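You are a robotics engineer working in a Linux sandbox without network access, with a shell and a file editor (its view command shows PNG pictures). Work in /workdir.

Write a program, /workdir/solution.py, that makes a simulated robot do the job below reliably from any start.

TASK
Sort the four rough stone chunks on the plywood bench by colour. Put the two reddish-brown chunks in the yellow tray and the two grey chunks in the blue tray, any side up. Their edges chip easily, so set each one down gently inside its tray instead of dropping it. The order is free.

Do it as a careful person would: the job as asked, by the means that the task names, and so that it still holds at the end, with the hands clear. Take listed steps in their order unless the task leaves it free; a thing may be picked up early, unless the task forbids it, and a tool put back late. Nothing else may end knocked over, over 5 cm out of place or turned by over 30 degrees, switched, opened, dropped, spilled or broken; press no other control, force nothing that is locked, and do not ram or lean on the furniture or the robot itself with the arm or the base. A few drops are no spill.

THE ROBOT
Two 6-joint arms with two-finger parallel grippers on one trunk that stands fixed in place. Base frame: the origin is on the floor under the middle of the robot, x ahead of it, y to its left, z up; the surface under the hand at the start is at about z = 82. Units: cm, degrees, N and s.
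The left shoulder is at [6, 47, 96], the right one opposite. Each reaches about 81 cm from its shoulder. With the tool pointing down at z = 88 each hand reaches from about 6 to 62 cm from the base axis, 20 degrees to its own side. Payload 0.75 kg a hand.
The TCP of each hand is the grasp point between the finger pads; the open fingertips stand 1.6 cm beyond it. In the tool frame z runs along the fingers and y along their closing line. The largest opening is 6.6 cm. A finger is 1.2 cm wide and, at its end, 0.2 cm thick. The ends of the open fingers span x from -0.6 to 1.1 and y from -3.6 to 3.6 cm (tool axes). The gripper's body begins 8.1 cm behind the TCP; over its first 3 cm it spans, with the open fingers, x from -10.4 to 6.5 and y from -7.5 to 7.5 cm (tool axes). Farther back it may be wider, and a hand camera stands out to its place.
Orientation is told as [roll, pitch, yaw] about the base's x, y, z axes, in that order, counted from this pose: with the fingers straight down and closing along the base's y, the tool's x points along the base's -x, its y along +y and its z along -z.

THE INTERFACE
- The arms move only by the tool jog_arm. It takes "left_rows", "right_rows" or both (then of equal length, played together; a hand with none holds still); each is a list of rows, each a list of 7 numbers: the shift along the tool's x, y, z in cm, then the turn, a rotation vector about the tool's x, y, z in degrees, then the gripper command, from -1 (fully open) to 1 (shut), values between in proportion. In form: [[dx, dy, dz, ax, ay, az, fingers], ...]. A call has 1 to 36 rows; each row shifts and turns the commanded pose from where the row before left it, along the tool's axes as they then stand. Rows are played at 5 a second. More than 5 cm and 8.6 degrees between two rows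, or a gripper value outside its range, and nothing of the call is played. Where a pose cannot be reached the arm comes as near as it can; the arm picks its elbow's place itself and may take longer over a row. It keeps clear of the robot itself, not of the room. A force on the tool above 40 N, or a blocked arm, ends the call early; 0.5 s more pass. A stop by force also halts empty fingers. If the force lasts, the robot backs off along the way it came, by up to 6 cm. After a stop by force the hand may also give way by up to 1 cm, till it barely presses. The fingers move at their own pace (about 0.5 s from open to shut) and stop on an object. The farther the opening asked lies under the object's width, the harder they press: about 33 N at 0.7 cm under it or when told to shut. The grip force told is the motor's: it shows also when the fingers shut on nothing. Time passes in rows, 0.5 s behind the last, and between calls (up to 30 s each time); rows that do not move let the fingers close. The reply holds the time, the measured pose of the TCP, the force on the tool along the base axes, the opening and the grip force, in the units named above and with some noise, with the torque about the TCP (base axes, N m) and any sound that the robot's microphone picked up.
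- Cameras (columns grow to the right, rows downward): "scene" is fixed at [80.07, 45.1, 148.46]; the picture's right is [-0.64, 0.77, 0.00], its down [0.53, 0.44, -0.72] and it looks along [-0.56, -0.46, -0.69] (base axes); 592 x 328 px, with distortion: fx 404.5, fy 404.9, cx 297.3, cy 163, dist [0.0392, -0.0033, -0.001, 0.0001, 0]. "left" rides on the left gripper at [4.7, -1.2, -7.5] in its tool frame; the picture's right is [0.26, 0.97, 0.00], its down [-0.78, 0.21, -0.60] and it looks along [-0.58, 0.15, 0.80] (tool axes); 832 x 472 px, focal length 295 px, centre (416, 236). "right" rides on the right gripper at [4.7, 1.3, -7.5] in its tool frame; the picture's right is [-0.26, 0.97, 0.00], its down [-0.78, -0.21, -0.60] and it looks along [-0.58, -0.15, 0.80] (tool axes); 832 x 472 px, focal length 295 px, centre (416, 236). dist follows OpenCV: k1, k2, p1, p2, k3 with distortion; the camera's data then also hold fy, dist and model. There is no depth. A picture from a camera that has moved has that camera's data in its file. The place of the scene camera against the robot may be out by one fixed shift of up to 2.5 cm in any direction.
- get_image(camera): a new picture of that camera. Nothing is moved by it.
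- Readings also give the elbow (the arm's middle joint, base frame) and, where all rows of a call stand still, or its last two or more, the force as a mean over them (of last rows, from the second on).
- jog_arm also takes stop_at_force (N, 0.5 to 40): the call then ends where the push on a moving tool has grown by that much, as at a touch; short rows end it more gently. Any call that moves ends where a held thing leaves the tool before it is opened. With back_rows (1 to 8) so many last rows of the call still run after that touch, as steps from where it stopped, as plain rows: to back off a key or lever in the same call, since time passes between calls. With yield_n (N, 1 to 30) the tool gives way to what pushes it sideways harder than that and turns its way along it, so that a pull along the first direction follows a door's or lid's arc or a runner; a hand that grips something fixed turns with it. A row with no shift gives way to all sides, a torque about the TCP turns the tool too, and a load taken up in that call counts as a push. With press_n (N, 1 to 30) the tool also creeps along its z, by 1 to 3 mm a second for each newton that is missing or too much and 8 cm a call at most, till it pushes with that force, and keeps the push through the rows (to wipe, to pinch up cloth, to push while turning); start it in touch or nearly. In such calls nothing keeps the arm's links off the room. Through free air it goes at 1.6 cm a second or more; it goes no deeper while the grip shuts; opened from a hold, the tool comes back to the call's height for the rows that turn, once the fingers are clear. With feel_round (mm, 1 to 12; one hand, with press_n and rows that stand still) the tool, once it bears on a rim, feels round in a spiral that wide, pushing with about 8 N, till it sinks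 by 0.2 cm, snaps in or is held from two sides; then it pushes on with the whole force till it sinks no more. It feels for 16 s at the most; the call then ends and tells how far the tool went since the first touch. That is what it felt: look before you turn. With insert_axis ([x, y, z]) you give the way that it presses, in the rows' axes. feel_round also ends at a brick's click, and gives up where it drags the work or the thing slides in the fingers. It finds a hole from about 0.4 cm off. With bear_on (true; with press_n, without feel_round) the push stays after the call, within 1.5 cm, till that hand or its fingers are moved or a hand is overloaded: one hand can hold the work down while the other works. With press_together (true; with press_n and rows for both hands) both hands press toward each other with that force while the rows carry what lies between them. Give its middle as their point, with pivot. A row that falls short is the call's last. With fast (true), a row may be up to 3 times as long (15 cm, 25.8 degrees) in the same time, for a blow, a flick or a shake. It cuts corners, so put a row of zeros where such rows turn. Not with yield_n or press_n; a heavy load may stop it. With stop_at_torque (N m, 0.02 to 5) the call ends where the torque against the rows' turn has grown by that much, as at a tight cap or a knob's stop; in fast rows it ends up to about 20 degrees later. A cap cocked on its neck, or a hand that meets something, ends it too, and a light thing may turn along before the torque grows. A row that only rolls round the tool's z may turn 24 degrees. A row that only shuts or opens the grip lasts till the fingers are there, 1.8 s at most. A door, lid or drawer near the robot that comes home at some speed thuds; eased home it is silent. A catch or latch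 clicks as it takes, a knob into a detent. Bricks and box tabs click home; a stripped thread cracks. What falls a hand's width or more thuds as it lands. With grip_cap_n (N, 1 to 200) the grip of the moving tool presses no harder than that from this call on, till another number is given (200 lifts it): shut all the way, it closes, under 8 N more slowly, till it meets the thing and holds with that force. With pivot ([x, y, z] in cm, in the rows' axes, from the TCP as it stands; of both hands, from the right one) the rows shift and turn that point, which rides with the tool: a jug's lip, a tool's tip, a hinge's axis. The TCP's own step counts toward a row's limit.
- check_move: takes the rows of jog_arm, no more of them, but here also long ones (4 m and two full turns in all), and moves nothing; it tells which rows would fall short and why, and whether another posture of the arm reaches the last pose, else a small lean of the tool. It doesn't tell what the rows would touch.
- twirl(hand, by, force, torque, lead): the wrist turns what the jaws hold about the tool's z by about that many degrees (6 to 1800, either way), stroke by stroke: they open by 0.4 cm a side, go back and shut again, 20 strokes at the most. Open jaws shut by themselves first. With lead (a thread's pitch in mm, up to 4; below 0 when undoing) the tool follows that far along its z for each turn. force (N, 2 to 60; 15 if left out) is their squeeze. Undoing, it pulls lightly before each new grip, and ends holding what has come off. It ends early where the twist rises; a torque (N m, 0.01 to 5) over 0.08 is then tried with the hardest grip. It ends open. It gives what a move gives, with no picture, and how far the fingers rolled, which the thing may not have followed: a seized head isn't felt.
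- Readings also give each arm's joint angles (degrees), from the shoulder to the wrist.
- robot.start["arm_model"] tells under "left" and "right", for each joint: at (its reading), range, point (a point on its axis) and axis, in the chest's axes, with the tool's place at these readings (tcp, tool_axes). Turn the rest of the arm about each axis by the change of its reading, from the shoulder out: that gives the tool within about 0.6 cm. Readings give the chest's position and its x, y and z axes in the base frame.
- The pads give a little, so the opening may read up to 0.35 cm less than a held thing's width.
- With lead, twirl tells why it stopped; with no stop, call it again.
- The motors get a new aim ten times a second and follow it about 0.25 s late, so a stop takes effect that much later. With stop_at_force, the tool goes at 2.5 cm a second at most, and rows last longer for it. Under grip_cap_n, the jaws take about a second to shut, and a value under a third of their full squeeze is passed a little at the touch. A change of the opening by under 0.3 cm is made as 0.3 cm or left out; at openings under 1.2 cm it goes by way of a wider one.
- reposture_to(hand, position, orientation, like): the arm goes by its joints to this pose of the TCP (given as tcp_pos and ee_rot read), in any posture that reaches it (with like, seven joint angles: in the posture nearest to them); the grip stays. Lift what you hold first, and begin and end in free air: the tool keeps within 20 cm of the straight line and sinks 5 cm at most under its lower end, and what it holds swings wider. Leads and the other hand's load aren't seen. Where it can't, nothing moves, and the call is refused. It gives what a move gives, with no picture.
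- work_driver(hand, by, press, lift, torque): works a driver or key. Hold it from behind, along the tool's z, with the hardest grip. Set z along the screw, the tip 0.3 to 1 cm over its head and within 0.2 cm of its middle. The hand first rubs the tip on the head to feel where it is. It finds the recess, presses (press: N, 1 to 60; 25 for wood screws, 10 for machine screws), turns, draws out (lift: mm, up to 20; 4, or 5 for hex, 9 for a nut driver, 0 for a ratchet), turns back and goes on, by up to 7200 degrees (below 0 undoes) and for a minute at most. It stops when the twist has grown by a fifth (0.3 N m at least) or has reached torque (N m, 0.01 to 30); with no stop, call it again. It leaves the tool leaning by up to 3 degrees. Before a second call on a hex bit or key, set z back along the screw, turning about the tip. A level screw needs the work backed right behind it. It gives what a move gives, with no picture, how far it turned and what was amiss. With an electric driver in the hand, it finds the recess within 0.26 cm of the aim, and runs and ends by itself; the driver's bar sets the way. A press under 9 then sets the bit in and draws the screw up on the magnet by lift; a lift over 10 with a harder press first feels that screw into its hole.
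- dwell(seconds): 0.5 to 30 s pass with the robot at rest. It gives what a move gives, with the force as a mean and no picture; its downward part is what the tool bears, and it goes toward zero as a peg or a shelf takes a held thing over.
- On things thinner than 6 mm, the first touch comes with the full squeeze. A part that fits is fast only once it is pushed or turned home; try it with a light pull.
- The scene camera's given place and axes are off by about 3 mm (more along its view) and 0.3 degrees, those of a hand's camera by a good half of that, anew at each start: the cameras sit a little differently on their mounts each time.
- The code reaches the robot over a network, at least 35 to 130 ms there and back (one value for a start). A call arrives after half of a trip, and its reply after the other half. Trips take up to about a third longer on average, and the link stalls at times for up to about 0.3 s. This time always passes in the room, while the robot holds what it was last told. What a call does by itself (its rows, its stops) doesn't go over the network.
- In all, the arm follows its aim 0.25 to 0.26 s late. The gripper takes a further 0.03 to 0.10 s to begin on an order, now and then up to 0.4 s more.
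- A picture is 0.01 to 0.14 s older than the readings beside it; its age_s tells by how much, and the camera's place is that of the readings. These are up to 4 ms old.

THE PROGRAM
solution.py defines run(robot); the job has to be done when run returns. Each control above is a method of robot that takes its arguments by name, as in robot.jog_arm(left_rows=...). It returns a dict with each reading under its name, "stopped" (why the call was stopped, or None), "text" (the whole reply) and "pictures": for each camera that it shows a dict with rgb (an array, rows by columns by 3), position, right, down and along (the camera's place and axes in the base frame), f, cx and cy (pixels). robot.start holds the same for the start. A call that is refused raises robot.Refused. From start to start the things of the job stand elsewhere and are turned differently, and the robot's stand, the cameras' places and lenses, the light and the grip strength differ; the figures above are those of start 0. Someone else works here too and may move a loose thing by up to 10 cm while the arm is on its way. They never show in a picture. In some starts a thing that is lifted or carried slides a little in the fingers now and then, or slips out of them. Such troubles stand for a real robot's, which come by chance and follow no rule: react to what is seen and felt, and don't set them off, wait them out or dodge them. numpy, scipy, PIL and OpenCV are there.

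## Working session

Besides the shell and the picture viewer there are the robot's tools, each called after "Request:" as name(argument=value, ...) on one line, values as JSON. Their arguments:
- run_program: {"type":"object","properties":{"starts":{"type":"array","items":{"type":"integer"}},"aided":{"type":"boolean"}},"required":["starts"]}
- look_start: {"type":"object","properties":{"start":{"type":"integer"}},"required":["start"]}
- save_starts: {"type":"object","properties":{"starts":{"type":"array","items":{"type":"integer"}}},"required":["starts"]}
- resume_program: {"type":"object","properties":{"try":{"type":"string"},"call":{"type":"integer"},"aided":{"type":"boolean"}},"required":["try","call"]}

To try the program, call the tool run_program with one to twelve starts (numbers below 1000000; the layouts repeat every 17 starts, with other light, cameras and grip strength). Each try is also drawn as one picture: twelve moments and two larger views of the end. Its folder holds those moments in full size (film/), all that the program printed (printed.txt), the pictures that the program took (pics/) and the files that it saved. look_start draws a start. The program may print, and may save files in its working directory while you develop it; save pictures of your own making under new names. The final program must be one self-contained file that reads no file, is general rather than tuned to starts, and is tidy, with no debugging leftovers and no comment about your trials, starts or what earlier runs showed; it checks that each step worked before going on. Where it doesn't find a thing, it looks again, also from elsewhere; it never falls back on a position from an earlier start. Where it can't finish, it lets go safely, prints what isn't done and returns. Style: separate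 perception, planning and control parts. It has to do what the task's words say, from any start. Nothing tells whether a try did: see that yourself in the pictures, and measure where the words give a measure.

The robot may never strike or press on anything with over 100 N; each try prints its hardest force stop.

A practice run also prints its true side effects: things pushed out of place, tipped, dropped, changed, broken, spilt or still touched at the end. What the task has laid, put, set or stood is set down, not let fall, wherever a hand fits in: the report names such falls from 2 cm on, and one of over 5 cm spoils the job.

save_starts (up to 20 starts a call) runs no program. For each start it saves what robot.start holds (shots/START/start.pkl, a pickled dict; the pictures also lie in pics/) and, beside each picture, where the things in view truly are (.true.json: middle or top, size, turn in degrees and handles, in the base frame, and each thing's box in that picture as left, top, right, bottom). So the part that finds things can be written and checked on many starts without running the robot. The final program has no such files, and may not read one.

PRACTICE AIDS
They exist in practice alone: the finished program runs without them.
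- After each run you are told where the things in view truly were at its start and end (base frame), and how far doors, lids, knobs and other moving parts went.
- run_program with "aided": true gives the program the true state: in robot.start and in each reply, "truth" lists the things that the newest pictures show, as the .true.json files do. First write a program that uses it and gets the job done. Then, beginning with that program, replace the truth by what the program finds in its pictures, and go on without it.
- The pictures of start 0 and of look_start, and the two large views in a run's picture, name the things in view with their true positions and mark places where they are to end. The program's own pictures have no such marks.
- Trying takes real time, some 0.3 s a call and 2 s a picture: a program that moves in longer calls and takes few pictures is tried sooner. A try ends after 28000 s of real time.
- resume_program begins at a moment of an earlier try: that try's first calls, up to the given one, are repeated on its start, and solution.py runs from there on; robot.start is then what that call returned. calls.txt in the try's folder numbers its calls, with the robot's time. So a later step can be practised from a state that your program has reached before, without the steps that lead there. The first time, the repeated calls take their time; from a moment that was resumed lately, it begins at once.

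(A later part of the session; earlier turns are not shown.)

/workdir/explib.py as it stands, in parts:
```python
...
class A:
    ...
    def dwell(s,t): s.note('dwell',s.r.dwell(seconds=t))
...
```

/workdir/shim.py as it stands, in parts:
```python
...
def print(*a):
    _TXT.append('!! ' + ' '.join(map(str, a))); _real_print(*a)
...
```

View /workdir/runs/033_start20412/film.png

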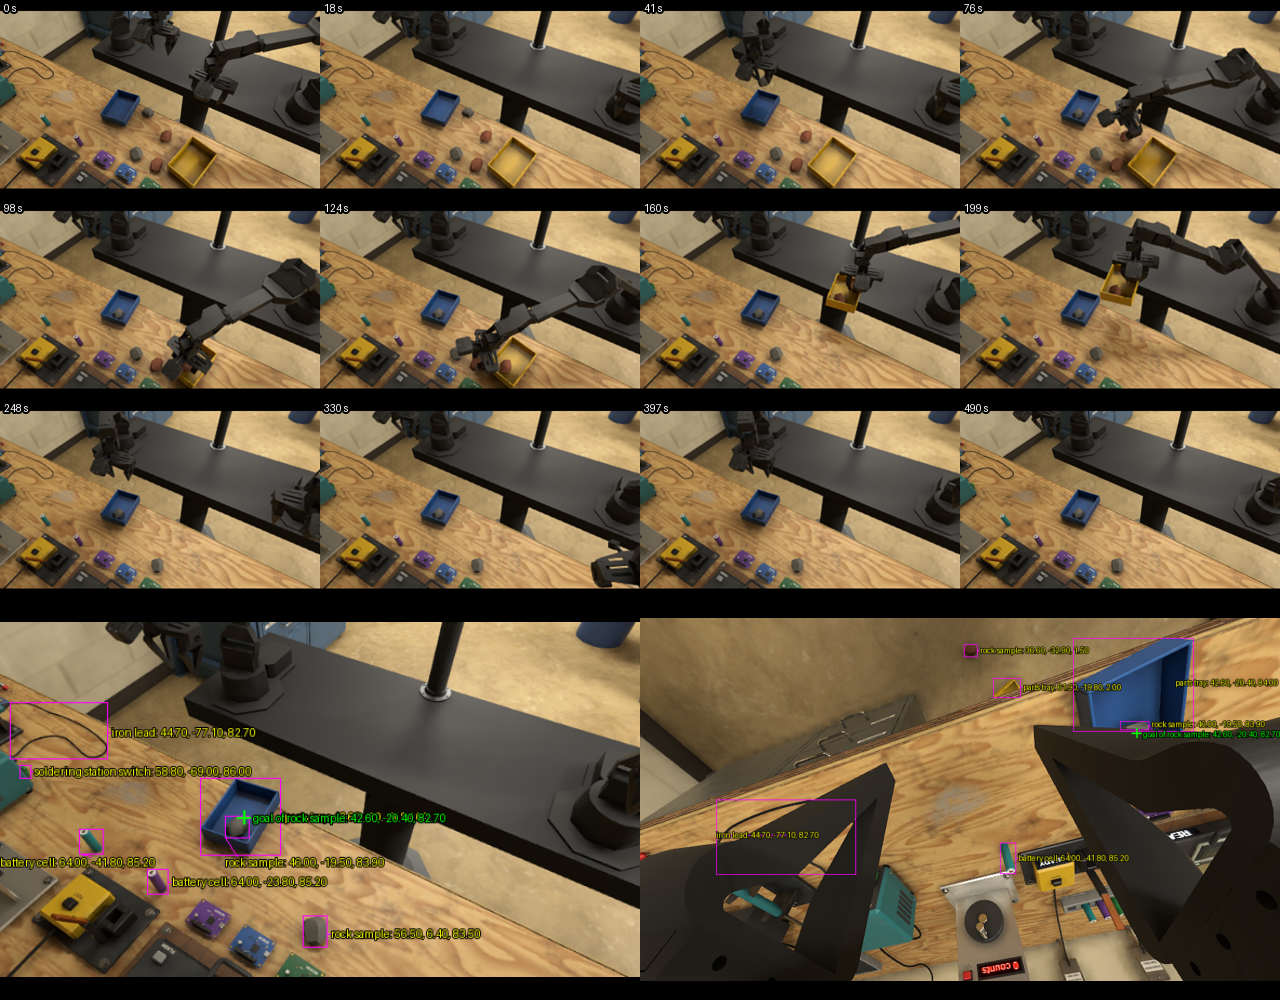

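```bash
cd /workdir && ls runs/033_start20412/pics | grep png | tr '\n' ' '; echo; grep get_image runs/033_start20412/calls.txt | awk '{printf "%s@%s ", $1,$2}'; cat mont.py; cat src/p1_perc.py
```

```text
000_left.png 000_right.png 000_scene.png 004_scene.png 006_right.png 010_left.png 014_right.png 017_right.png 019_right.png 030_right.png 037_right.png 039_right.png 041_right.png 058_right.png 063_right.png 067_left.png 070_left.png 072_left.png 084_left.png 090_left.png 092_left.png 094_left.png 110_left.png 115_left.png 118_left.png 120_left.png 122_left.png 133_left.png 139_left.png 142_left.png 144_left.png 146_left.png 148_left.png 159_left.png 164_left.png 166_left.png 169_left.png 171_left.png 174_left.png 177_left.png 179_left.png 181_left.png 184_left.png 186_left.png 221_left.png 224_right.png 226_right.png 229_right.png 231_right.png 240_right.png 245_right.png 247_right.png 249_right.png 251_right.png 254_right.png 257_right.png 259_scene.png 261_left.png 263_left.png 265_left.png 267_left.png 271_right.png 274_left.png 276_left.png 280_right.png 282_right.png 285_left.png 288_right.png 292_left.png 295_right.png 298_left.png 302_right.png 305_left.png 308_right.png 312_left.png 315_right.png 318_left.png 321_right.png 325_left.png 328_right.png 331_left.png 335_right.png 338_left.png 341_right.png 343_scene.png 345_left.png 348_right.png 351_left.png 353_left.png 357_right.png 359_right.png 362_left.png 365_right.png 368_left.png 371_right.png 375_left.png 378_right.png 381_left.png 385_right.png 388_left.png 391_right.png 394_left.png 397_right.png 401_left.png 404_right.png 407_left.png 410_right.png 413_left.png 416_right.png 
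3@6.0 5@8.8 8@14.5 11@20.7 13@23.7 15@25.3 25@33.0 30@41.4 32@43.0 34@45.0 49@57.9 53@62.8 56@69.2 58@71.2 60@72.8 71@81.4 75@87.3 77@89.0 79@91.1 93@103.2 97@109.2 99@111.4 101@113.3 103@115.0 113@122.7 118@130.5 120@132.7 122@134.4 124@136.4 126@138.1 136@145.8 140@154.8 142@156.7 144@160.0 146@162.0 149@165.7 151@169.2 153@170.9 155@172.2 158@175.5 160@176.8 191@209.8 194@217.1 196@219.3 198@222.5 200@224.1 209@231.2 213@237.0 215@239.2 217@241.8 219@243.4 222@246.4 224@248.6 226@251.4 228@254.1 230@255.8 232@258.7 234@260.9 237@266.9 240@273.1 242@275.2 245@281.2 247@283.5 250@289.1 253@293.7 256@297.5 259@300.5 262@305.3 265@312.0 268@318.9 271@324.9 274@330.4 277@336.1 280@341.1 283@345.7 286@351.3 289@357.9 292@363.5 295@368.1 298@371.5 301@373.8 303@374.9 305@377.7 308@382.7 311@388.8 313@391.0 316@397.0 318@399.3 321@404.9 324@409.5 327@413.3 330@416.3 333@421.1 336@427.8 339@434.6 342@440.6 345@446.1 348@451.5 351@456.5 354@461.1 357@466.8 360@473.4 363@479.0 366@483.6 369@487.0 372@489.2 import sys,glob,cv2,numpy as np,os
def mont(files,out,cols=3,w=620):
    ims=[]
    for f in files:
        im=cv2.imread(f) if isinstance(f,str) else f
        im=cv2.resize(im,(w,int(w*472/832)),interpolation=cv2.INTER_AREA)
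        if isinstance(f,str): cv2.putText(im,os.path.basename(f),(4,16),0,.5,(255,255,255),1)
        ims.append(im)
    while len(ims)%cols: ims.append(ims[0]*0)
    cv2.imwrite(out,np.vstack([np.hstack(ims[i:i+cols]) for i in range(0,len(ims),cols)]))
if __name__=='__main__': mont(sys.argv[2:],sys.argv[1])
# ======================================================================= perception

# Per colour of stone, relative to the plywood: the ranges of log(red / green) and of
# log(blue / green), and how much the former and the log brightness may vary over one chunk.
STONE_LOOKS = {"red": ((0.13, 0.42), (-0.3, 0.3), 0.12, 0.47),
               "grey": ((-0.31, -0.1), (0.14, 0.52), 0.04, 0.36)}


@dataclass(eq=False)
class Chunk:
    colour: str
    centre: np.ndarray       # x, y
    shape: np.ndarray        # convex outline seen from above, about the centre
    pixel: np.ndarray        # the centre in the picture
    whole: bool              # not cut off by a finger or by the picture's edge
    in_tray: bool            # a tray's colour shows round it
    score: float             # how like a chunk's its outline is

    @property
    def outline(self):
        return self.centre + self.shape


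@dataclass
class Tray:
    colour: str
    centre: np.ndarray       # x, y
    yaw: float               # heading from its near end to its far end

    def corners(self):
        signs = np.array([[1, 1], [-1, 1], [-1, -1], [1, -1]])
        return self.centre + signs * TRAY_SIZE[:2] / 2 @ flat_turn(self.yaw).T

    def depth_inside(self, points):
        """How far points lie inside the outer wall; below zero outside."""
        return np.min(TRAY_SIZE[:2] / 2 - np.abs((points - self.centre) @ flat_turn(self.yaw)), axis=-1)

    def holds(self, chunk):
        return self.depth_inside(chunk.centre) > 1.5

    def carries(self, chunk, to):
        """The chunk as it lies once this tray has got to another place."""
        rotation = flat_turn(nearest_half_turn(to.yaw - self.yaw, 0))
        return replace(chunk, centre=to.centre + rotation @ (chunk.centre - self.centre),
                       shape=chunk.shape @ rotation.T)


class Camera:
    """Where a picture was taken from, and its lens."""

    def __init__(self, position, axes, lens):
        self.position, self.axes, self.lens = position, axes, lens

    @classmethod
    def of(cls, picture):
        axes = np.array([picture[key] for key in ("right", "down", "along")], float).T
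        matrix = np.array([[picture["f"], 0, picture["cx"] - 0.5],
                           [0, picture.get("fy", picture["f"]), picture["cy"] - 0.5], [0, 0, 1]])
        distortion = np.array(picture.get("dist", np.zeros(5)), float)
        return cls(np.array(picture["position"], float), axes, (matrix, distortion))

    def pixel_size(self, points):
        """The width of a pixel at these points."""
        return (points - self.position) @ self.axes[:, 2] / self.lens[0][0, 0]

    def project(self, points):
        matrix, (k1, k2, *_) = self.lens
        local = (points - self.position) @ self.axes
        flat = local[..., :2] / np.maximum(local[..., 2:], 0.2)
        r2 = np.minimum(np.sum(flat ** 2, axis=-1, keepdims=True), 2.0)
        return flat * (1 + k1 * r2 + k2 * r2 ** 2) * np.diag(matrix)[:2] + matrix[:2, 2]

    def on_plane(self, pixels, z):
        """The x, y where the sight lines through these pixels meet the height z."""
        flat = cv2.undistortPoints(np.asarray(pixels, float).reshape(-1, 1, 2), *self.lens)[:, 0]
        rays = np.c_[flat, np.ones(len(flat))] @ self.axes.T
        reach = (z - self.position[2]) / np.minimum(rays[:, 2:], -0.02)
        return (self.position[:2] + reach * rays[:, :2]).reshape(np.shape(pixels))


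def log_colour(rgb, blur):
    """Per pixel: log of red over green, log of blue over green, log of green."""
    red, green, blue = cv2.split(np.log(cv2.GaussianBlur(rgb.astype(np.float32), (0, 0), blur) + 4))
    return cv2.merge([red - green, blue - green, green])


def sample(image, pixels):
    """The image's values at the pixels; those outside it count as on its edge."""
    column, row = np.moveaxis(np.round(pixels).astype(int), -1, 0)
    return image[row.clip(0, image.shape[0] - 1), column.clip(0, image.shape[1] - 1)]


def disc(radius):
    return cv2.getStructuringElement(cv2.MORPH_ELLIPSE, (2 * radius + 1, 2 * radius + 1))


def grown(mask, radius):
    return cv2.dilate(mask.astype(np.uint8), disc(radius)) > 0


def without_specks(mask, radius):
    return cv2.morphologyEx(mask.astype(np.uint8), cv2.MORPH_OPEN, disc(radius)) > 0


def outer_contours(mask):
    contours, _ = cv2.findContours(mask.astype(np.uint8), cv2.RETR_CCOMP, cv2.CHAIN_APPROX_NONE)
    return [c[:, 0] for c in contours if cv2.contourArea(c, oriented=True) < -15]


def pushed_out(contour, pixels):
    outward = contour - contour.mean(axis=0)
    return contour + pixels * outward / np.linalg.norm(outward, axis=1, keepdims=True).clip(1)


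def cut_at_waist(contour):
    """The two halves of an outline that is pinched in, as that of two touching chunks is."""
    depth = -distance_outside(convex_hull(contour).astype(float), contour)
    first = np.argmax(depth)
    contour, depth = np.roll(contour, -first, axis=0), np.roll(depth, -first)
    others = np.arange(len(contour) // 4, 3 * len(contour) // 4)
    second = others[np.argmin(distance(contour[others], contour[0]) - depth[others])]
    return contour[:second], contour[second:]


def wood_tint(picture):
    """The plywood's colour in this camera: the commonest warm tint on the bench."""
    points = bench_grid(0.5)
    pixels = Camera.of(picture).project(at_height(points[points[:, 0] > 36], BENCH_Z))
    pixels = pixels[np.all((pixels > 0) & (pixels < picture["rgb"].shape[1::-1]), axis=1)]
    colours = sample(log_colour(picture["rgb"], 1.5), pixels)
    colours = colours[colours[:, 2] > np.percentile(colours[:, 2], 90) - 0.7, :2]
    colours = colours[(colours[:, 0] > 0.1) & (colours[:, 1] < -0.05) & (colours[:, 1] > -0.9)]
    tint = np.median(colours, axis=0)
    for _ in range(3):
        tint = np.median(colours[distance(colours, tint) < 0.2], axis=0)
    return tint


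class View:
    """One picture, with its colours told relative to the plywood's."""

    def __init__(self, picture, tint, hand=None):
        """hand, for a camera that rides on one: its TCP, axes, gap and whether it holds a chunk."""
        self.read_camera = Camera.of(picture)
        self.pivot = hand[0] if hand else self.read_camera.position
        self.grain = 2 if hand else 1
        colour = log_colour(picture["rgb"], 0.7 * self.grain)
        self.red, self.blue = colour[..., 0] - tint[0], colour[..., 1] - tint[1]
        self.light = colour[..., 2] - np.percentile(colour[..., 2], 85)
        self.woody = (np.abs(self.red + 0.4 * self.blue) < 0.09) & (np.abs(self.blue) < 0.3) & (self.light > -2.0)
        self.hidden = self._hand_mask(*hand) if hand else np.zeros(self.red.shape, bool)
        self.unsure = grown(self.hidden, 4)
        self.unsure[:3] = self.unsure[-3:] = self.unsure[:, :3] = self.unsure[:, -3:] = True
        self.trays = {colour: self._tray_mask(colour) for colour in TRAY_FOR.values()}

    def camera(self, skew=(0.0, 0.0), shift=0.0):
        """The camera, if the hand truly is turned by skew and moved by shift from its readings."""
        read, rotation = self.read_camera, lean(skew)
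        return Camera(self.pivot + rotation @ (read.position - self.pivot) + shift, rotation @ read.axes, read.lens)

    def _silhouette(self, solids):
        mask = np.zeros(self.red.shape, np.uint8)
        for points in solids:
            cv2.fillConvexPoly(mask, convex_hull(self.read_camera.project(points)).astype(np.int32), 1)
        return mask

    def _hand_mask(self, tcp, axes, gap, holding):
        cuts = [tcp + finger_corners(gap, side) @ axes.T for side in (1, -1)]
        fingers = self._silhouette(np.vstack(pair) for finger in cuts for pair in zip(finger, finger[1:]))
        mask = (cv2.erode(fingers, disc(8)) > 0) | (grown(fingers, 14) & (self.light < -1.3))
        if holding:
            ring = direction(np.arange(0, 360, 30)).T * [3.4, 3.0]
            load = np.vstack([at_height(ring, 0.3), at_height(0.8 * ring, -1.3)])
            mask |= self._silhouette([tcp + (PAD + load) @ axes.T]) > 0
        return mask

    def _tray_mask(self, colour):
        if colour == "yellow":
            limit = np.interp(self.light, [-2.0, -1.5, -0.5], [-0.48, -0.55, -0.19])    # shade deepens the wood's tint
            yellow = (self.blue + 0.5 * self.red < limit) & (self.red > -0.4) & (self.light > -2.2)
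            return without_specks(yellow & ~self.hidden, self.grain)
        bluish = (self.blue - self.red > 0.36) & (self.red < -0.07) & (self.blue + self.red > -0.05) & ~self.hidden
        core = without_specks(bluish & (self.red < -0.26) & (self.blue > 0.46), self.grain)
        blurred_edge = grown(core, 2 * self.grain)
        shaded_wall = grown(core, 8) & (self.light < -1.25)
        return without_specks(bluish & (blurred_edge | shaded_wall), self.grain)

    def clutter_distance(self, but=None):
        """Per pixel, the distance in pixels to anything but bare wood and the chunk `but`."""
        clutter = ~self.woody & ~self.unsure
        if but:
            solid = np.vstack([at_height(but.outline, CHUNK_Z + dz) for dz in (-0.8, 0.8)])
            clutter &= ~grown(self._silhouette([solid]), 5)
        return cv2.distanceTransform((~without_specks(clutter, 3)).astype(np.uint8), cv2.DIST_L2, 3).clip(0, 1e3)

    def _likeness(self, colour):
        """A map that is near zero on wood and trays, and about 0.25 on a chunk of this colour."""
        if colour == "red":
            likeness = self.red + 0.4 * np.minimum(self.blue, 0.15) - np.maximum(self.blue - 0.35, 0)
        else:
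            likeness = 0.35 * self.blue - 0.7 * self.red
            likeness -= 3 * np.maximum(-0.29 - self.red, 0) + 3 * np.maximum(self.red + 0.03, 0) * (likeness > 0)
            likeness -= 0.5 * np.maximum(-1.5 - self.light, 0)
        return np.where(self.hidden, 0, np.clip(likeness, -0.1, 0.45)).astype(np.float32)

    def wood_between(self, first, second):
        """Whether bare wood shows between two contours, so that they are not parts of one box."""
        line = np.linspace(first.mean(axis=0), second.mean(axis=0), 50)
        return np.mean(sample(self.woody & ~self.unsure, line)) > 0.07

    def stone_between_fingers(self, colour):
        """For a hand's view: whether this colour of stone fills the space round the TCP."""
        offsets = np.linspace(-0.8, 0.8, 7)
        pixels = self.read_camera.project(self.pivot + at_height(grid(offsets, offsets), 0))
        return np.mean(sample(self._likeness(colour), pixels) > 0.12) > 0.75

    def chunks(self, camera=None, known=None):
        """The sharp-edged, convex, evenly tinted patches of a chunk's size and colour.

        Where a chunk is known to lie, less is asked of its looks.
        """
        camera = camera or self.read_camera
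        found = []
        for colour in TRAY_FOR:
            likeness = self._likeness(colour)
            for level in np.arange(0.06, 0.3, 0.025):
                for contour in outer_contours(without_specks(likeness > level, self.grain)):
                    area = polygon_area(camera.on_plane(contour, CHUNK_Z))
                    parts = [contour] if 6 < area < 45 else []
                    parts += cut_at_waist(contour) if 24 < area < 60 else []
                    found += [self._as_chunk(colour, part, likeness, camera, known) for part in parts]
        kept = []
        for chunk in sorted(filter(None, found), key=lambda c: -c.score):
            if all(distance(chunk.centre, other.centre) > 2.8 for other in kept):
                kept.append(chunk)
        return kept

    def _as_chunk(self, colour, contour, likeness, camera, known):
        hull = convex_hull(contour)
        if polygon_area(hull) < 15:
            return None
        outline = camera.on_plane(hull, CHUNK_Z)
        centre = polygon_centre(outline)
        # An oblique view stretches the outline along the line of sight.
        sight = (centre - camera.position[:2]) / (camera.position[2] - CHUNK_Z)
        excess = (1 - 1 / np.sqrt(1 + 0.4 * sight @ sight)) / (sight @ sight + 1e-9)
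        shape = (outline - centre) @ (np.eye(2) - excess * np.outer(sight, sight))
        short, long = sorted(cv2.minAreaRect(shape.astype(np.float32))[1])
        solidity = polygon_area(contour) / polygon_area(hull)
        right_size = 7.5 < polygon_area(shape) < 25 and short > 2.5 and long < 7
        if not (in_work_area(centre) and right_size and solidity > 0.85):
            return None

        middle = polygon_centre(hull)
        body = np.vstack([middle + k * (contour - middle) for k in (0.2, 0.45, 0.7)])
        ring = middle + 1.4 * (contour - middle)
        ring = ring[~sample(self.unsure, ring)]
        on_wood = sample(self.woody, ring)
        in_tray = sample(self.trays["yellow"], ring) | sample(self.trays["blue"], ring)
        expected = known and known.colour == colour and distance(centre, known.centre) < 2.5
        stands_free = np.sum(on_wood | in_tray) >= 0.55 * len(ring)
        like_stone = stands_free and self._is_rough(colour, body, ring[on_wood])
        if not (self._has_tint(colour, body) and (expected or like_stone)):
            return None

        inner, outer = (sample(likeness, pushed_out(contour, step * self.grain)) for step in (-1.5, 1.5))
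        sharpness = np.mean(np.clip(inner - outer, -0.1, 0.2)) * solidity ** 4
        if sharpness < (0.03 if expected else 0.05) * self.grain:
            return None
        return Chunk(colour, centre, shape, camera.project(at_height(centre, CHUNK_Z)),
                     whole=sample(self.unsure, contour).mean() < 0.04, in_tray=in_tray.sum() > 0.6 * len(ring),
                     score=sharpness * np.exp(-((long - 4.7) / 3) ** 2 - ((short - 4.0) / 2) ** 2))

    def _has_tint(self, colour, body):
        red, blue = sample(self.red, body), sample(self.blue, body)
        reds, blues, spread, _ = STONE_LOOKS[colour]
        return reds[0] < np.median(red) < reds[1] and blues[0] < np.median(blue) < blues[1] and red.std() < spread

    def _is_rough(self, colour, body, wood):
        """Whether the pixels of body are faceted and matt, as stone is, and hardly brighter than the wood."""
        light = sample(self.light, body)
        limit = np.percentile(sample(self.light, wood), 75) + 0.08 if len(wood) > len(body) / 5 else np.inf
        return 0.022 < light.std() < STONE_LOOKS[colour][3] and np.median(light) < limit


def triangulate(sightings):
    """From (view, chunk) pairs taken at two heights: the hand's skew and the chunk's true centre.

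    Only the right skew makes the sight lines meet on the bench. None if no likely skew does.
    """
    def centres(skew):
        return [view.camera(skew).on_plane(chunk.pixel, CHUNK_Z) for view, chunk in sightings]

    skew = least_squares(lambda skew: np.r_[np.subtract(*centres(skew)) / 0.15, skew / 4], np.zeros(2)).x
    return (skew, centres(skew)[-1]) if np.linalg.norm(skew) < 11 else None
```

```bash
cd /workdir/runs/033_start20412/pics && python3 ../../../mont.py /workdir/m1.png 110_left.png 115_left.png 118_left.png 120_left.png 122_left.png 133_left.png 139_left.png 142_left.png 144_left.png && python3 ../../../mont.py /workdir/m2.png 146_left.png 148_left.png 159_left.png 164_left.png 166_left.png 169_left.png 171_left.png 177_left.png 186_left.png; cat ../../../src/p2_tray.py
```

```text
@dataclass
class TrayFit:
    tray: Tray
    skew: np.ndarray         # how the hand truly is turned from its readings
    camera: Camera           # of the last view, corrected for that
    doubt: float             # how loosely the pictures fix the tray's place


def tray_border(view, colour, near):
    """Pixels on the silhouette of the tray-coloured patch that stands on wood, and its middle."""
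    patches = []
    for contour in outer_contours(view.trays[colour]):
        outline = convex_hull(view.read_camera.on_plane(contour, RIM_Z - 1))
        if polygon_area(outline) > 3:
            middle = polygon_centre(outline)
            if in_work_area(middle) and (near is None or distance(middle, near) < 19):
                around = pushed_out(along_polygon(convex_hull(contour), 2), 5 * view.grain)
                on_wood = np.sum(sample(view.woody, around)) / max(np.sum(~sample(view.unsure, around)), 1)
                patches.append((min(polygon_area(outline), 150) * min(on_wood, 0.7), middle, contour))
    if not patches:
        return None
    weight, middle, main = max(patches, key=lambda patch: patch[0])
    parts = [contour for _, other, contour in patches if distance(other, middle) < 14]
    if colour != "yellow":                       # shaded yellow passes for wood
        parts = [contour for contour in parts if contour is main or not view.wood_between(main, contour)]
    border = np.vstack(parts)
    border = border[distance_outside(convex_hull(border).astype(float), border) > -2.0 * view.grain]
    border = border[~sample(view.unsure, border) & (sample(view.light, pushed_out(border, 3 * view.grain)) > -2.0)]
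    return (border[::len(border) // 200 + 1], middle) if weight > 12 and len(border) > 30 else None


def box_misfit(tray, camera, border):
    """How far, in pixels, the border lies outside the silhouette of the tray."""
    nadir, above = camera.position[:2], camera.position[2] - RIM_Z
    foot = nadir + (tray.corners() - nadir) * above / (above + TRAY_SIZE[2])
    points = camera.on_plane(border, RIM_Z)
    outside = distance_outside(convex_hull(np.vstack([tray.corners(), foot])), points)
    return outside / camera.pixel_size(at_height(points, RIM_Z))


def fit_tray(views, colour, expected=None):
    """Fit the tray's box to its silhouettes, together with the real skew and height of the hand.

    None if the tray is not seen, or if the views do not all show a box of its size in one place.
    """
    seen = [tray_border(view, colour, expected and expected.centre) for view in views]
    if not all(seen):
        return None
    skew_doubt = 3.5 if views[0].hidden.any() else 0.4

    # The unknowns v: the tray's x, y and yaw, the hand's skew (3) and error in height, and for
    # each view but the last a small sideways shift.
    def cameras(v):
        shifts = np.r_[v[7:], 0, 0].reshape(-1, 2)
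        return [view.camera(v[3:6], np.r_[shift, v[6]]) for view, shift in zip(views, shifts)]

    def misfits(v):
        return [box_misfit(Tray(colour, v[:2], v[2]), camera, border) for camera, (border, _) in zip(cameras(v), seen)]

    def residuals(v, guess):
        robust = [np.sign(off) * np.sqrt(np.log1p((off / 1.5) ** 2) * 60 / len(off)) for off in misfits(v)]
        turned = nearest_half_turn(v[2] - guess[2], 0)
        return np.r_[np.concatenate(robust), (v[:2] - guess[:2]) / 6, turned / 30,
                     v[3:6] / skew_doubt, v[6] / 0.6, v[7:] / 0.12]

    places = [(seen[0][1], yaw) for yaw in range(0, 180, 30)]
    places += [(seen[0][1], expected.yaw), (expected.centre, expected.yaw)] if expected else []
    starts = [np.r_[centre, yaw, np.zeros(2 + 2 * len(views))] for centre, yaw in places]
    scale = np.r_[1, 1, 6, 3, 3, 3, np.ones(2 * len(views) - 1)]
    best = min((least_squares(residuals, start, args=(starts[-1] if expected else start,),
                              x_scale=scale, max_nfev=40, ftol=1e-4) for start in starts), key=lambda fit: fit.cost)
    if min(np.mean(np.abs(off) < 3) for off in misfits(best.x)) < 0.55:
        return None
    tray = Tray(colour, best.x[:2], nearest_half_turn(best.x[2], expected.yaw if expected else 0))
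    spread = np.linalg.inv(best.jac.T @ best.jac)[:2, :2]
    return TrayFit(tray, best.x[3:6], cameras(best.x)[-1], np.sqrt(np.linalg.eigvalsh(spread)[-1]))
```

View /workdir/m1.png

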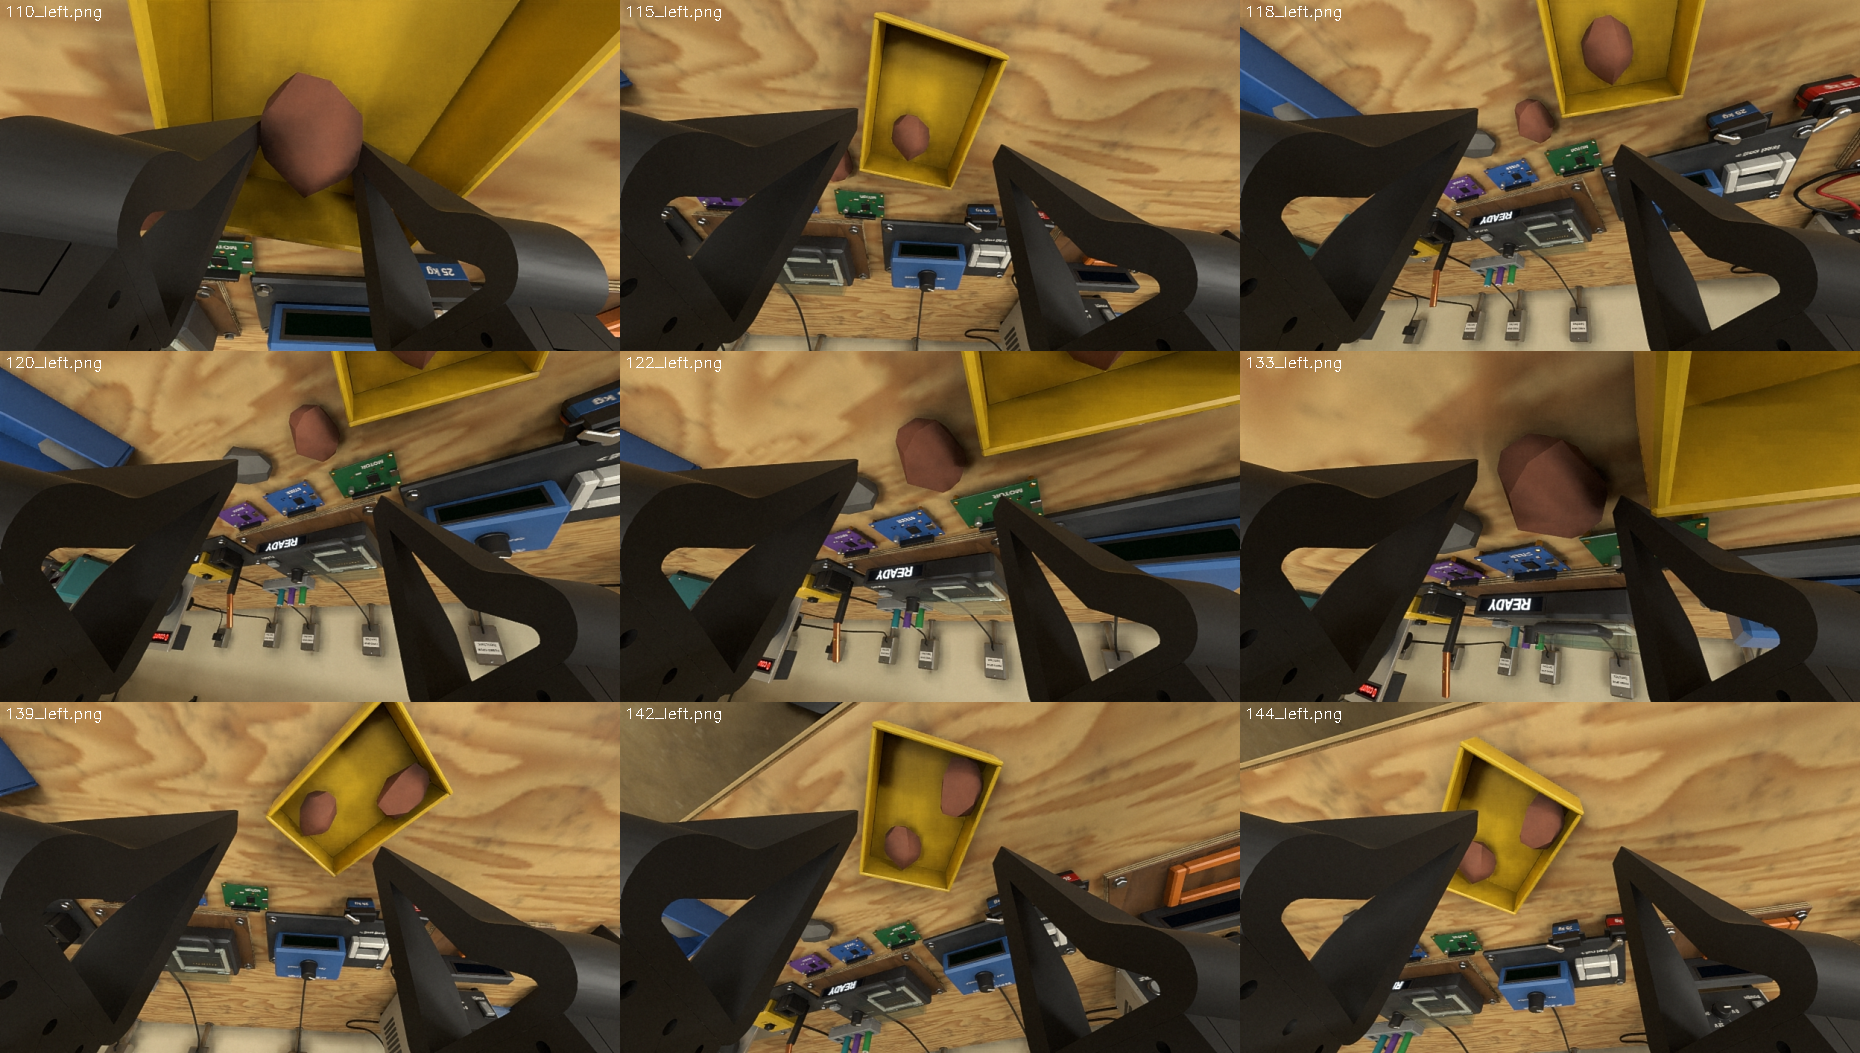

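View /workdir/m2.png

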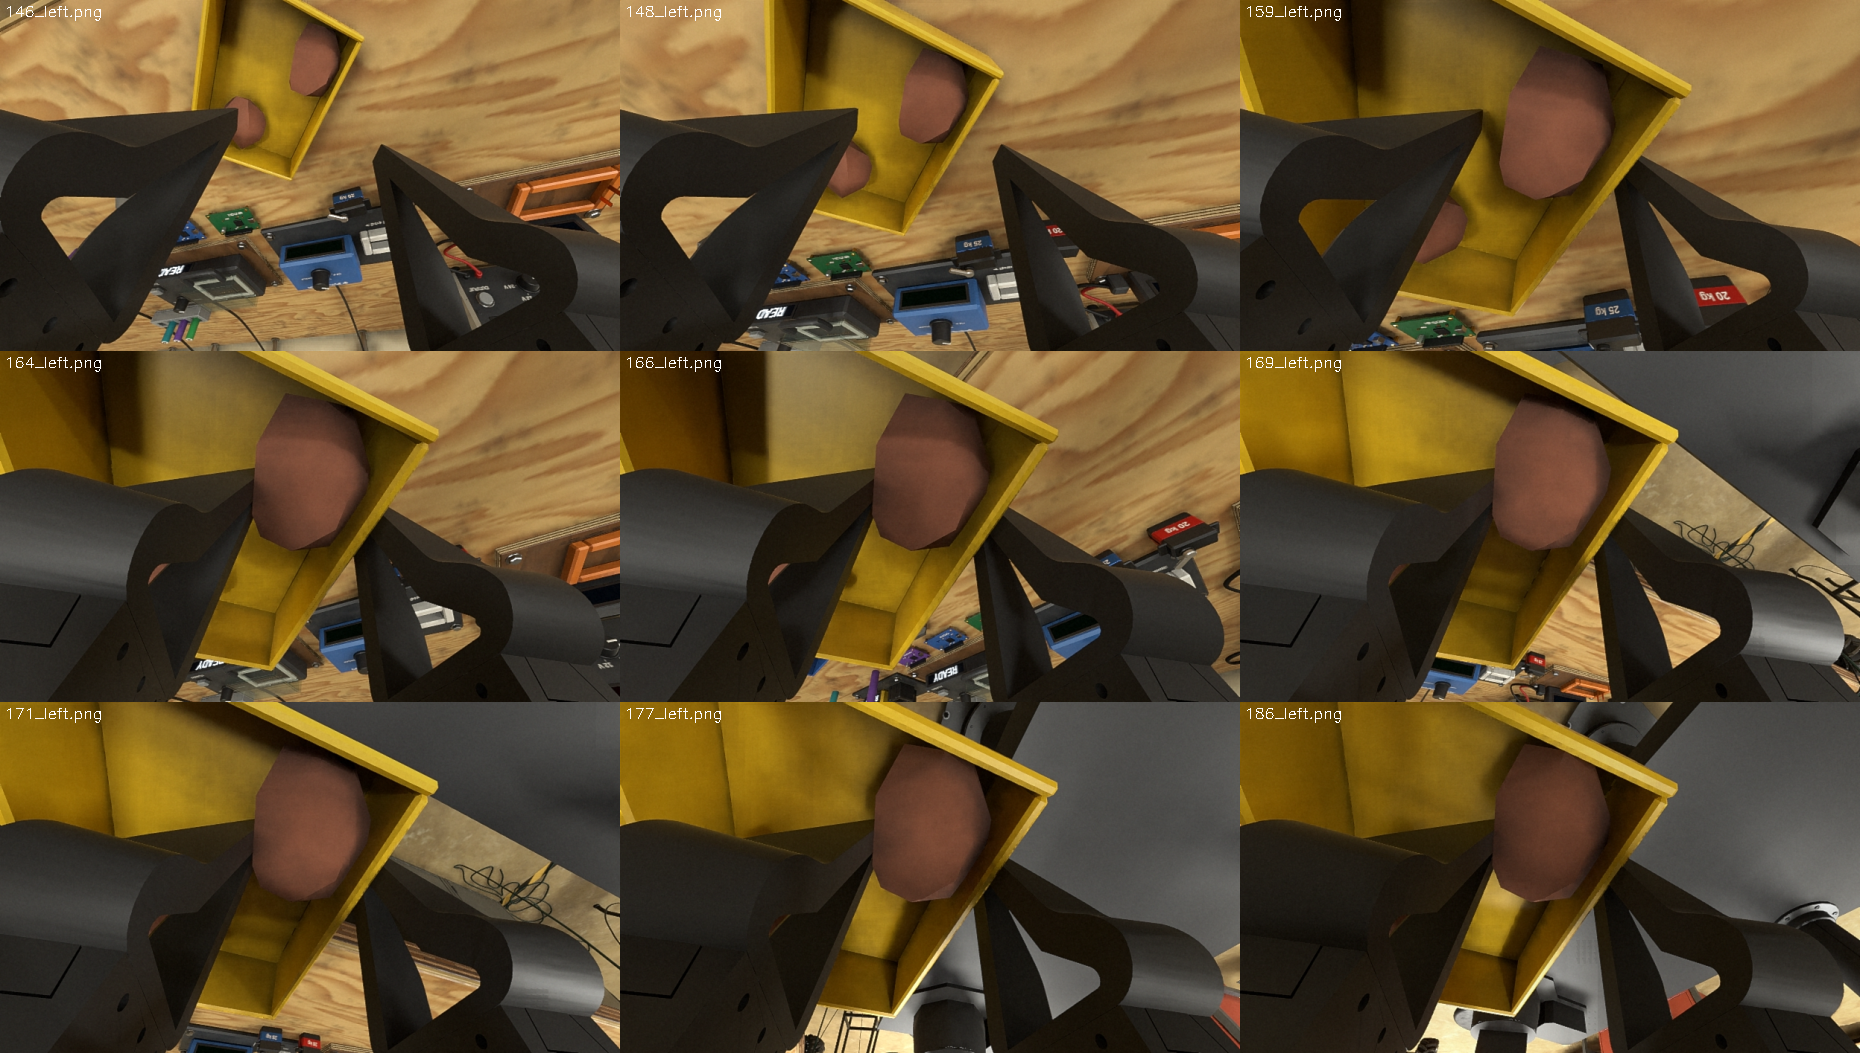

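```bash
cd /workdir && cat mk.sh shim.py && cat > solution.py <<'EOF'
def run(robot):
    s = robot.start
    print({k: v for k, v in s.items() if k not in ("pictures", "arm_model", "text")})
    robot.dwell(seconds=1)
EOF
grep -l "slipped" runs/*/printed.txt | wc -l; ls runs | wc -l; grep -c slipped runs/*/printed.txt | grep -v ':0' | tr '\n' ' '
```

```text
#!/bin/bash
cd /workdir; cat src/p*.py > solution.py; [ "$1" = final ] || cat shim.py >> solution.py; python -c "import solution" && wc -l solution.py


# ---------------------------------------------------------------- development shim
import pickle as _pk, time as _tm, traceback as _tb
np.set_printoptions(precision=2, suppress=True, linewidth=200)
_LOG, _TXT, _AIM = [], [], [0]
_jog0 = Arm._jog
def _jog1(self, poses, **k):
    _AIM[0] = poses[-1].position
    return _jog0(self, poses, **k)
Arm._jog = _jog1
_real_run, _real_print = run, print
def print(*a):
    _TXT.append('!! ' + ' '.join(map(str, a))); _real_print(*a)
def _t(*a): _TXT.append(' '.join(map(str, a)))
class _Spy:
    def __init__(s, r): s.r = r; s.start = r.start; s.Refused = r.Refused; s.n = 0; s.truth = r.start.get('truth')
    def __getattr__(s, name):
        def f(**k):
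            r = getattr(s.r, name)(**k); s.n += 1
            _LOG.append((s.n, name, k, {a: ({c: {x: y for x, y in p.items() if x != 'rgb'} for c, p in b.items()} if a == 'pictures' else b) for a, b in r.items()}))
            if name == 'jog_arm':
                h = 'left' if 'left_rows' in k else 'right'
                _t(f"  {s.n} t{r['time_s']} {h[0]} n{len(k[h+'_rows'])}", r[h+'_tcp_pos'], r[h+'_ee_rot'], 'lag', np.array(r[h+'_tcp_pos']) - _AIM[0], 'F', r[h+'_ft_force'], 'gap', r[h+'_finger_gap'], r[h+'_gripper_force'], (r['stopped'] or '')[:150], *[f'{a}={b}' for a, b in r.items() if 'sound' in a])
            else: _t(f'  {s.n} pic', k.get('camera'))
            return r
        return f
def _short(x):
    if isinstance(x, Chunk): return f'<{x.colour} {x.centre} w{int(x.whole)} t{int(x.in_tray)} s{x.score:.2f} a{polygon_area(x.shape):.0f}>'
    if isinstance(x, Tray): return f'<{x.colour} {x.centre} {x.yaw % 180:.0f}>'
    if isinstance(x, TrayFit): return f'{_short(x.tray)} skew {x.skew} doubt {x.doubt:.2f}'
    if isinstance(x, Grasp): return f'<grasp yaw {x.yaw:.0f} p {x.pitch} r {x.roll} w {x.width:.2f} o {x.opening:.2f}>'
    if isinstance(x, Pose): return f'<{x.position} {x.yaw:.0f} {x.tilt}>'
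    if isinstance(x, (list, tuple)): return '[' + ', '.join(map(_short, x)) + ']'
    if isinstance(x, float): return f'{x:.2f}'
    if isinstance(x, (View, Camera, Arm, Sorter, Reach)): return '.'
    return str(x)
def _wrap(owner, name, args=False):
    f = owner[name] if isinstance(owner, dict) else getattr(owner, name)
    def g(*a, **k):
        if args: _t('>>', name, _short(a[1:]))
        t = _tm.process_time(); r = f(*a, **k); t = _tm.process_time() - t
        if not args or r is not None: _t('    ', name, '->', _short(r), f'({t:.1f}s)' if t > .5 else '')
        return r
    if isinstance(owner, dict): owner[name] = g
    else: setattr(owner, name, g)
for _n in ('fit_tray', 'triangulate', 'plan_grasp', 'plan_set_down', 'plan_stopover'): _wrap(globals(), _n)
_wrap(View, 'chunks')
for _n in ('survey', 'scan', 'inspect_tray', 'move_chunk', 'put_in_tray', 'put_on_bench'): _wrap(Sorter, _n, True)
_wrap(Arm, 'feel_down', True)
def run(robot):
    try: _real_run(_Spy(robot))
    except Exception: print(_tb.format_exc())
    finally:
        open('trace.txt', 'w').write('\n'.join(_TXT) + '\n')
        _pk.dump(({k: v for k, v in robot.start.items()}, _LOG), open('log.pkl', 'wb'))
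26
126
runs/009_start1/printed.txt:1 runs/010_start6/printed.txt:2 runs/011_start3/printed.txt:1 runs/014_start38/printed.txt:4 runs/014_start51/printed.txt:2 runs/018_start110/printed.txt:1 runs/019_start114/printed.txt:1 runs/019_start117/printed.txt:1 runs/019_start118/printed.txt:1 runs/019_start1207/printed.txt:1 runs/019_start3531/printed.txt:1 runs/020_start1207/printed.txt:1 runs/028_start10213/printed.txt:4 runs/029_start10223/printed.txt:2 runs/029_start10224/printed.txt:1 runs/031_start10213/printed.txt:2 runs/031_start10224/printed.txt:1 runs/032_start20402/printed.txt:1 runs/032_start20403/printed.txt:1 runs/032_start20405/printed.txt:2 runs/032_start20409/printed.txt:1 runs/033_start20412/printed.txt:2 runs/033_start20413/printed.txt:1 runs/033_start593027/printed.txt:3 runs/033_start641850/printed.txt:1 runs/033_start954378/printed.txt:1 
```

Request:
resume_program(try="033_start20412", call=117)

```text
start 20412: the program ran to its end; ended at 132 s after 1 calls; force stops 0; side effects: count tray was pushed out of place; picture: runs/034_start20412/film.png
truly, at the start (base frame, cm): rock sample middle [44.7, 3.2, 83.5], turned 165.0 degrees; parts tray middle [49.1, 16.6, 84.0], turned -11.0 degrees; rock sample middle [38.4, -9.1, 83.5], turned -84.0 degrees; parts tray middle [42.6, -20.4, 84.0], turned -171.0 degrees; rock sample middle [56.6, 6.1, 83.5], turned 1.0 degrees; rock sample middle [56.6, -2.7, 83.5], turned -118.0 degrees; blue servo horn middle [63.7, 24.7, 86.3], turned to -40.0 degrees (shut -80.0, open 80.0); circuit board middle [64.2, 8.2, 82.8], turned -92.0 degrees; servo middle [64.0, 26.2, 83.8], turned -86.0 degrees; circuit board middle [64.2, -1.8, 82.8], turned -90.0 degrees; red servo horn middle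 [64.3, 32.8, 86.3], turned to 50.0 degrees (shut -80.0, open 80.0); servo middle [64.0, 34.2, 83.8], turned -96.0 degrees; circuit board middle [64.2, -11.8, 82.8], turned -89.0 degrees; servo tester dial middle [75.0, 19.0, 88.2], turned to 0.0 degrees (shut 0.0, open 120.0)
truly, at the end (base frame, cm): rock sample middle [49.4, 18.1, 83.9], turned 158.0 degrees; parts tray middle [47.3, 21.7, 84.0], turned -41.0 degrees; rock sample middle [46.0, -19.5, 83.9], turned 179.0 degrees; parts tray middle [42.6, -20.4, 84.0], turned -171.0 degrees; rock sample middle [46.3, 26.8, 83.7], turned 143.0 degrees; rock sample middle [56.6, -2.7, 83.5], turned -118.0 degrees; blue servo horn middle [63.7, 24.7, 86.3], turned to -40.0 degrees (shut -80.0, open 80.0); servo middle [64.0, 26.2, 83.8], turned -86.0 degrees; circuit board middle [64.2, 8.2, 82.8], turned -92.0 degrees; red servo horn middle [64.3, 32.8, 86.3], turned to 50.0 degrees (shut -80.0, open 80.0); servo middle [64.0, 34.2, 83.8], turned -96.0 degrees; servo tester dial middle [75.0, 19.0, 88.2], turned to 0.0 degrees (shut 0.0, open 120.0); circuit board middle [64.2, -1.8, 82.8], turned -90.0 degrees; board programmer safety lid middle [76.3, -0.2, 87.6], turned to -0.0 degrees (shut 0.0, open 100.0); circuit board middle [64.2, -11.8, 82.8], turned -89.0 degrees; battery cell middle [64.0, -41.8, 85.2], turned -70.0 degrees
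truly, parts that move: blue servo horn turns from -80 (shut) to 80 (open) degrees: -40 at the start, -40 to -40 on the way, -40 at the end; red servo horn turns from -80 (shut) to 80 (open) degrees: 50 at the start, 50 to 50 on the way, 50 at the end; servo tester dial turns from 0 (shut) to 120 (open) degrees: 0 at the start, 0 to 0 on the way, 0 at the end; soldering station switch turns from 0 (shut) to 24 (open) degrees: -0 at the start, -0 to -0 on the way, -0 at the end; board programmer flash key slides from 0 (shut) to 3 (open) mm: -0 at the start, -0 to -0 on the way, -0 at the end; cell tester contact arm turns from 0 (shut) to 110 (open) degrees: 110 at the start, 110 to 110 on the way, 110 at the end; board programmer safety lid turns from 0 (shut) to 100 (open) degrees: -0 at the start, -0 to -0 on the way, -0 at the end; board programmer firmware dial turns from 0 (shut) to 120 (open) degrees: 0 at the start, 0 to 0 on the way, 0 at the end
{'stopped': None, 'time_s': 130.4, 'left_tcp_pos': [44.8, 17.64, 100.31], 'left_ee_rot': [-0.3, -0.1, -10.9], 'left_ft_force': [-17.0, 11.9, -6.7], 'left_torque': [-0.15, -0.34, 0.05], 'left_finger_gap': 6.6, 'left_gripper_force': 0.1, 'left_joint angles': [37.0, 26.2, 0.0, 63.9, 0.3, 89.7, 26.0], 'left_elbow': [20.79, 35.8, 120.31], 'right_tcp_pos': [29.86, -42.31, 105.79], 'right_ee_rot': [0.8, 0.2, 0.0], 'right_ft_force': [1.2, -0.7, 1.6], 'right_torque': [-0.08, 0.35, 0.02], 'right_finger_gap': 6.6, 'right_gripper_force': 0.1, 'right_joint angles': [10.4, -21.9, 0.0, 112.5, 0.9, 89.5, 10.4], 'right_elbow': [0.39, -48.0, 126.1], "left joints allow a turn about the tool's z of": [200.0, -150.0], 'chest position': [-0.01, 0.01, 96.0], 'chest axes': [[1.0, 0.0, 0.0], [0.0, 1.0, 0.0], [0.0, 0.0, 1.0]]}
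```

```bash
cd /workdir && cat > solution.py <<'EOF'
def run(robot):
    s = robot.start
    print(s["text"])
    robot.get_image(camera="left")
    robot.get_image(camera="scene")
EOF
```

```text
(no output)
```

Request:
resume_program(try="033_start20412", call=115)

```text
start 20412: the program ran to its end; ended at 127 s after 2 calls; force stops 0; side effects: rock is still touched; picture: runs/035_start20412/film.png
truly, at the start (base frame, cm): rock sample middle [44.7, 3.2, 83.5], turned 165.0 degrees; parts tray middle [49.1, 16.6, 84.0], turned -11.0 degrees; rock sample middle [38.4, -9.1, 83.5], turned -84.0 degrees; parts tray middle [42.6, -20.4, 84.0], turned -171.0 degrees; rock sample middle [56.6, 6.1, 83.5], turned 1.0 degrees; rock sample middle [56.6, -2.7, 83.5], turned -118.0 degrees; blue servo horn middle [63.7, 24.7, 86.3], turned to -40.0 degrees (shut -80.0, open 80.0); circuit board middle [64.2, 8.2, 82.8], turned -92.0 degrees; servo middle [64.0, 26.2, 83.8], turned -86.0 degrees; circuit board middle [64.2, -1.8, 82.8], turned -90.0 degrees; red servo horn middle [64.3, 32.8, 86.3], turned to 50.0 degrees (shut -80.0, open 80.0); servo middle [64.0, 34.2, 83.8], turned -96.0 degrees; circuit board middle [64.2, -11.8, 82.8], turned -89.0 degrees; servo tester dial middle [75.0, 19.0, 88.2], turned to 0.0 degrees (shut 0.0, open 120.0)
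truly, at the end (base frame, cm): rock sample middle [52.0, 15.4, 83.9], turned -177.0 degrees; parts tray middle [49.2, 16.6, 84.0], turned -11.0 degrees; rock sample middle [46.0, -19.5, 83.9], turned 179.0 degrees; parts tray middle [42.6, -20.4, 84.0], turned -171.0 degrees; rock sample middle [56.0, 6.2, 89.9], turned -9.0 degrees; rock sample middle [56.6, -2.7, 83.5], turned -118.0 degrees; circuit board middle [64.2, 8.2, 82.8], turned -92.0 degrees; circuit board middle [64.2, -1.8, 82.8], turned -90.0 degrees; circuit board middle [64.2, -11.8, 82.8], turned -89.0 degrees; board programmer safety lid middle [76.3, -0.2, 87.6], turned to -0.0 degrees (shut 0.0, open 100.0); servo tester dial middle [75.0, 19.0, 88.2], turned to 0.0 degrees (shut 0.0, open 120.0); board programmer flash key middle [74.2, -12.5, 86.5], slid to -0.0 (shut 0.0, open 0.3); board programmer firmware dial middle [79.2, -10.6, 87.2], turned to 0.0 degrees (shut 0.0, open 120.0); battery cell middle [64.0, -23.8, 85.2], turned -70.0 degrees; cell tester contact arm middle [77.4, -25.0, 93.5], turned to 110.0 degrees (shut 0.0, open 110.0); battery cell middle [64.0, -41.8, 85.2], turned -70.0 degrees
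truly, parts that move: blue servo horn turns from -80 (shut) to 80 (open) degrees: -40 at the start, -40 to -40 on the way, -40 at the end; red servo horn turns from -80 (shut) to 80 (open) degrees: 50 at the start, 50 to 50 on the way, 50 at the end; servo tester dial turns from 0 (shut) to 120 (open) degrees: 0 at the start, 0 to 0 on the way, 0 at the end; soldering station switch turns from 0 (shut) to 24 (open) degrees: -0 at the start, -0 to -0 on the way, -0 at the end; board programmer flash key slides from 0 (shut) to 3 (open) mm: -0 at the start, -0 to -0 on the way, -0 at the end; cell tester contact arm turns from 0 (shut) to 110 (open) degrees: 110 at the start, 110 to 110 on the way, 110 at the end; board programmer safety lid turns from 0 (shut) to 100 (open) degrees: -0 at the start, -0 to -0 on the way, -0 at the end; board programmer firmware dial turns from 0 (shut) to 120 (open) degrees: 0 at the start, 0 to 0 on the way, 0 at the end
time_s: 126.3
left_tcp_pos: [56.2, 6.3, 90.55]
left_ee_rot: [0.3, -25.3, -45.0]
left_ft_force: [11.2, -8.7, -6.7]
left_torque: [0.09, -0.02, -0.01]
left_finger_gap: 4.35
left_gripper_force: 32.5
left_joint angles: [38.2, 48.0, 0.0, 47.7, 3.0, 59.2, -7.7]
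left_elbow: [26.59, 30.7, 111.61]
right_tcp_pos: [29.86, -42.31, 105.79]
right_ee_rot: [0.8, 0.3, 0.0]
right_ft_force: [1.7, -0.3, -0.6]
right_torque: [-0.02, 0.01, 0.01]
right_finger_gap: 6.6
right_gripper_force: 0.1
right_joint angles: [10.4, -21.9, 0.0, 112.5, 0.9, 89.6, 10.4]
right_elbow: [0.39, -48.0, 126.1]
left joints allow a turn about the tool's z of: [160.0, -180.0]
chest position: [-0.01, 0.01, 96.0]
chest axes: [[1.0, 0.0, 0.0], [0.0, 1.0, 0.0], [0.0, 0.0, 1.0]]
```

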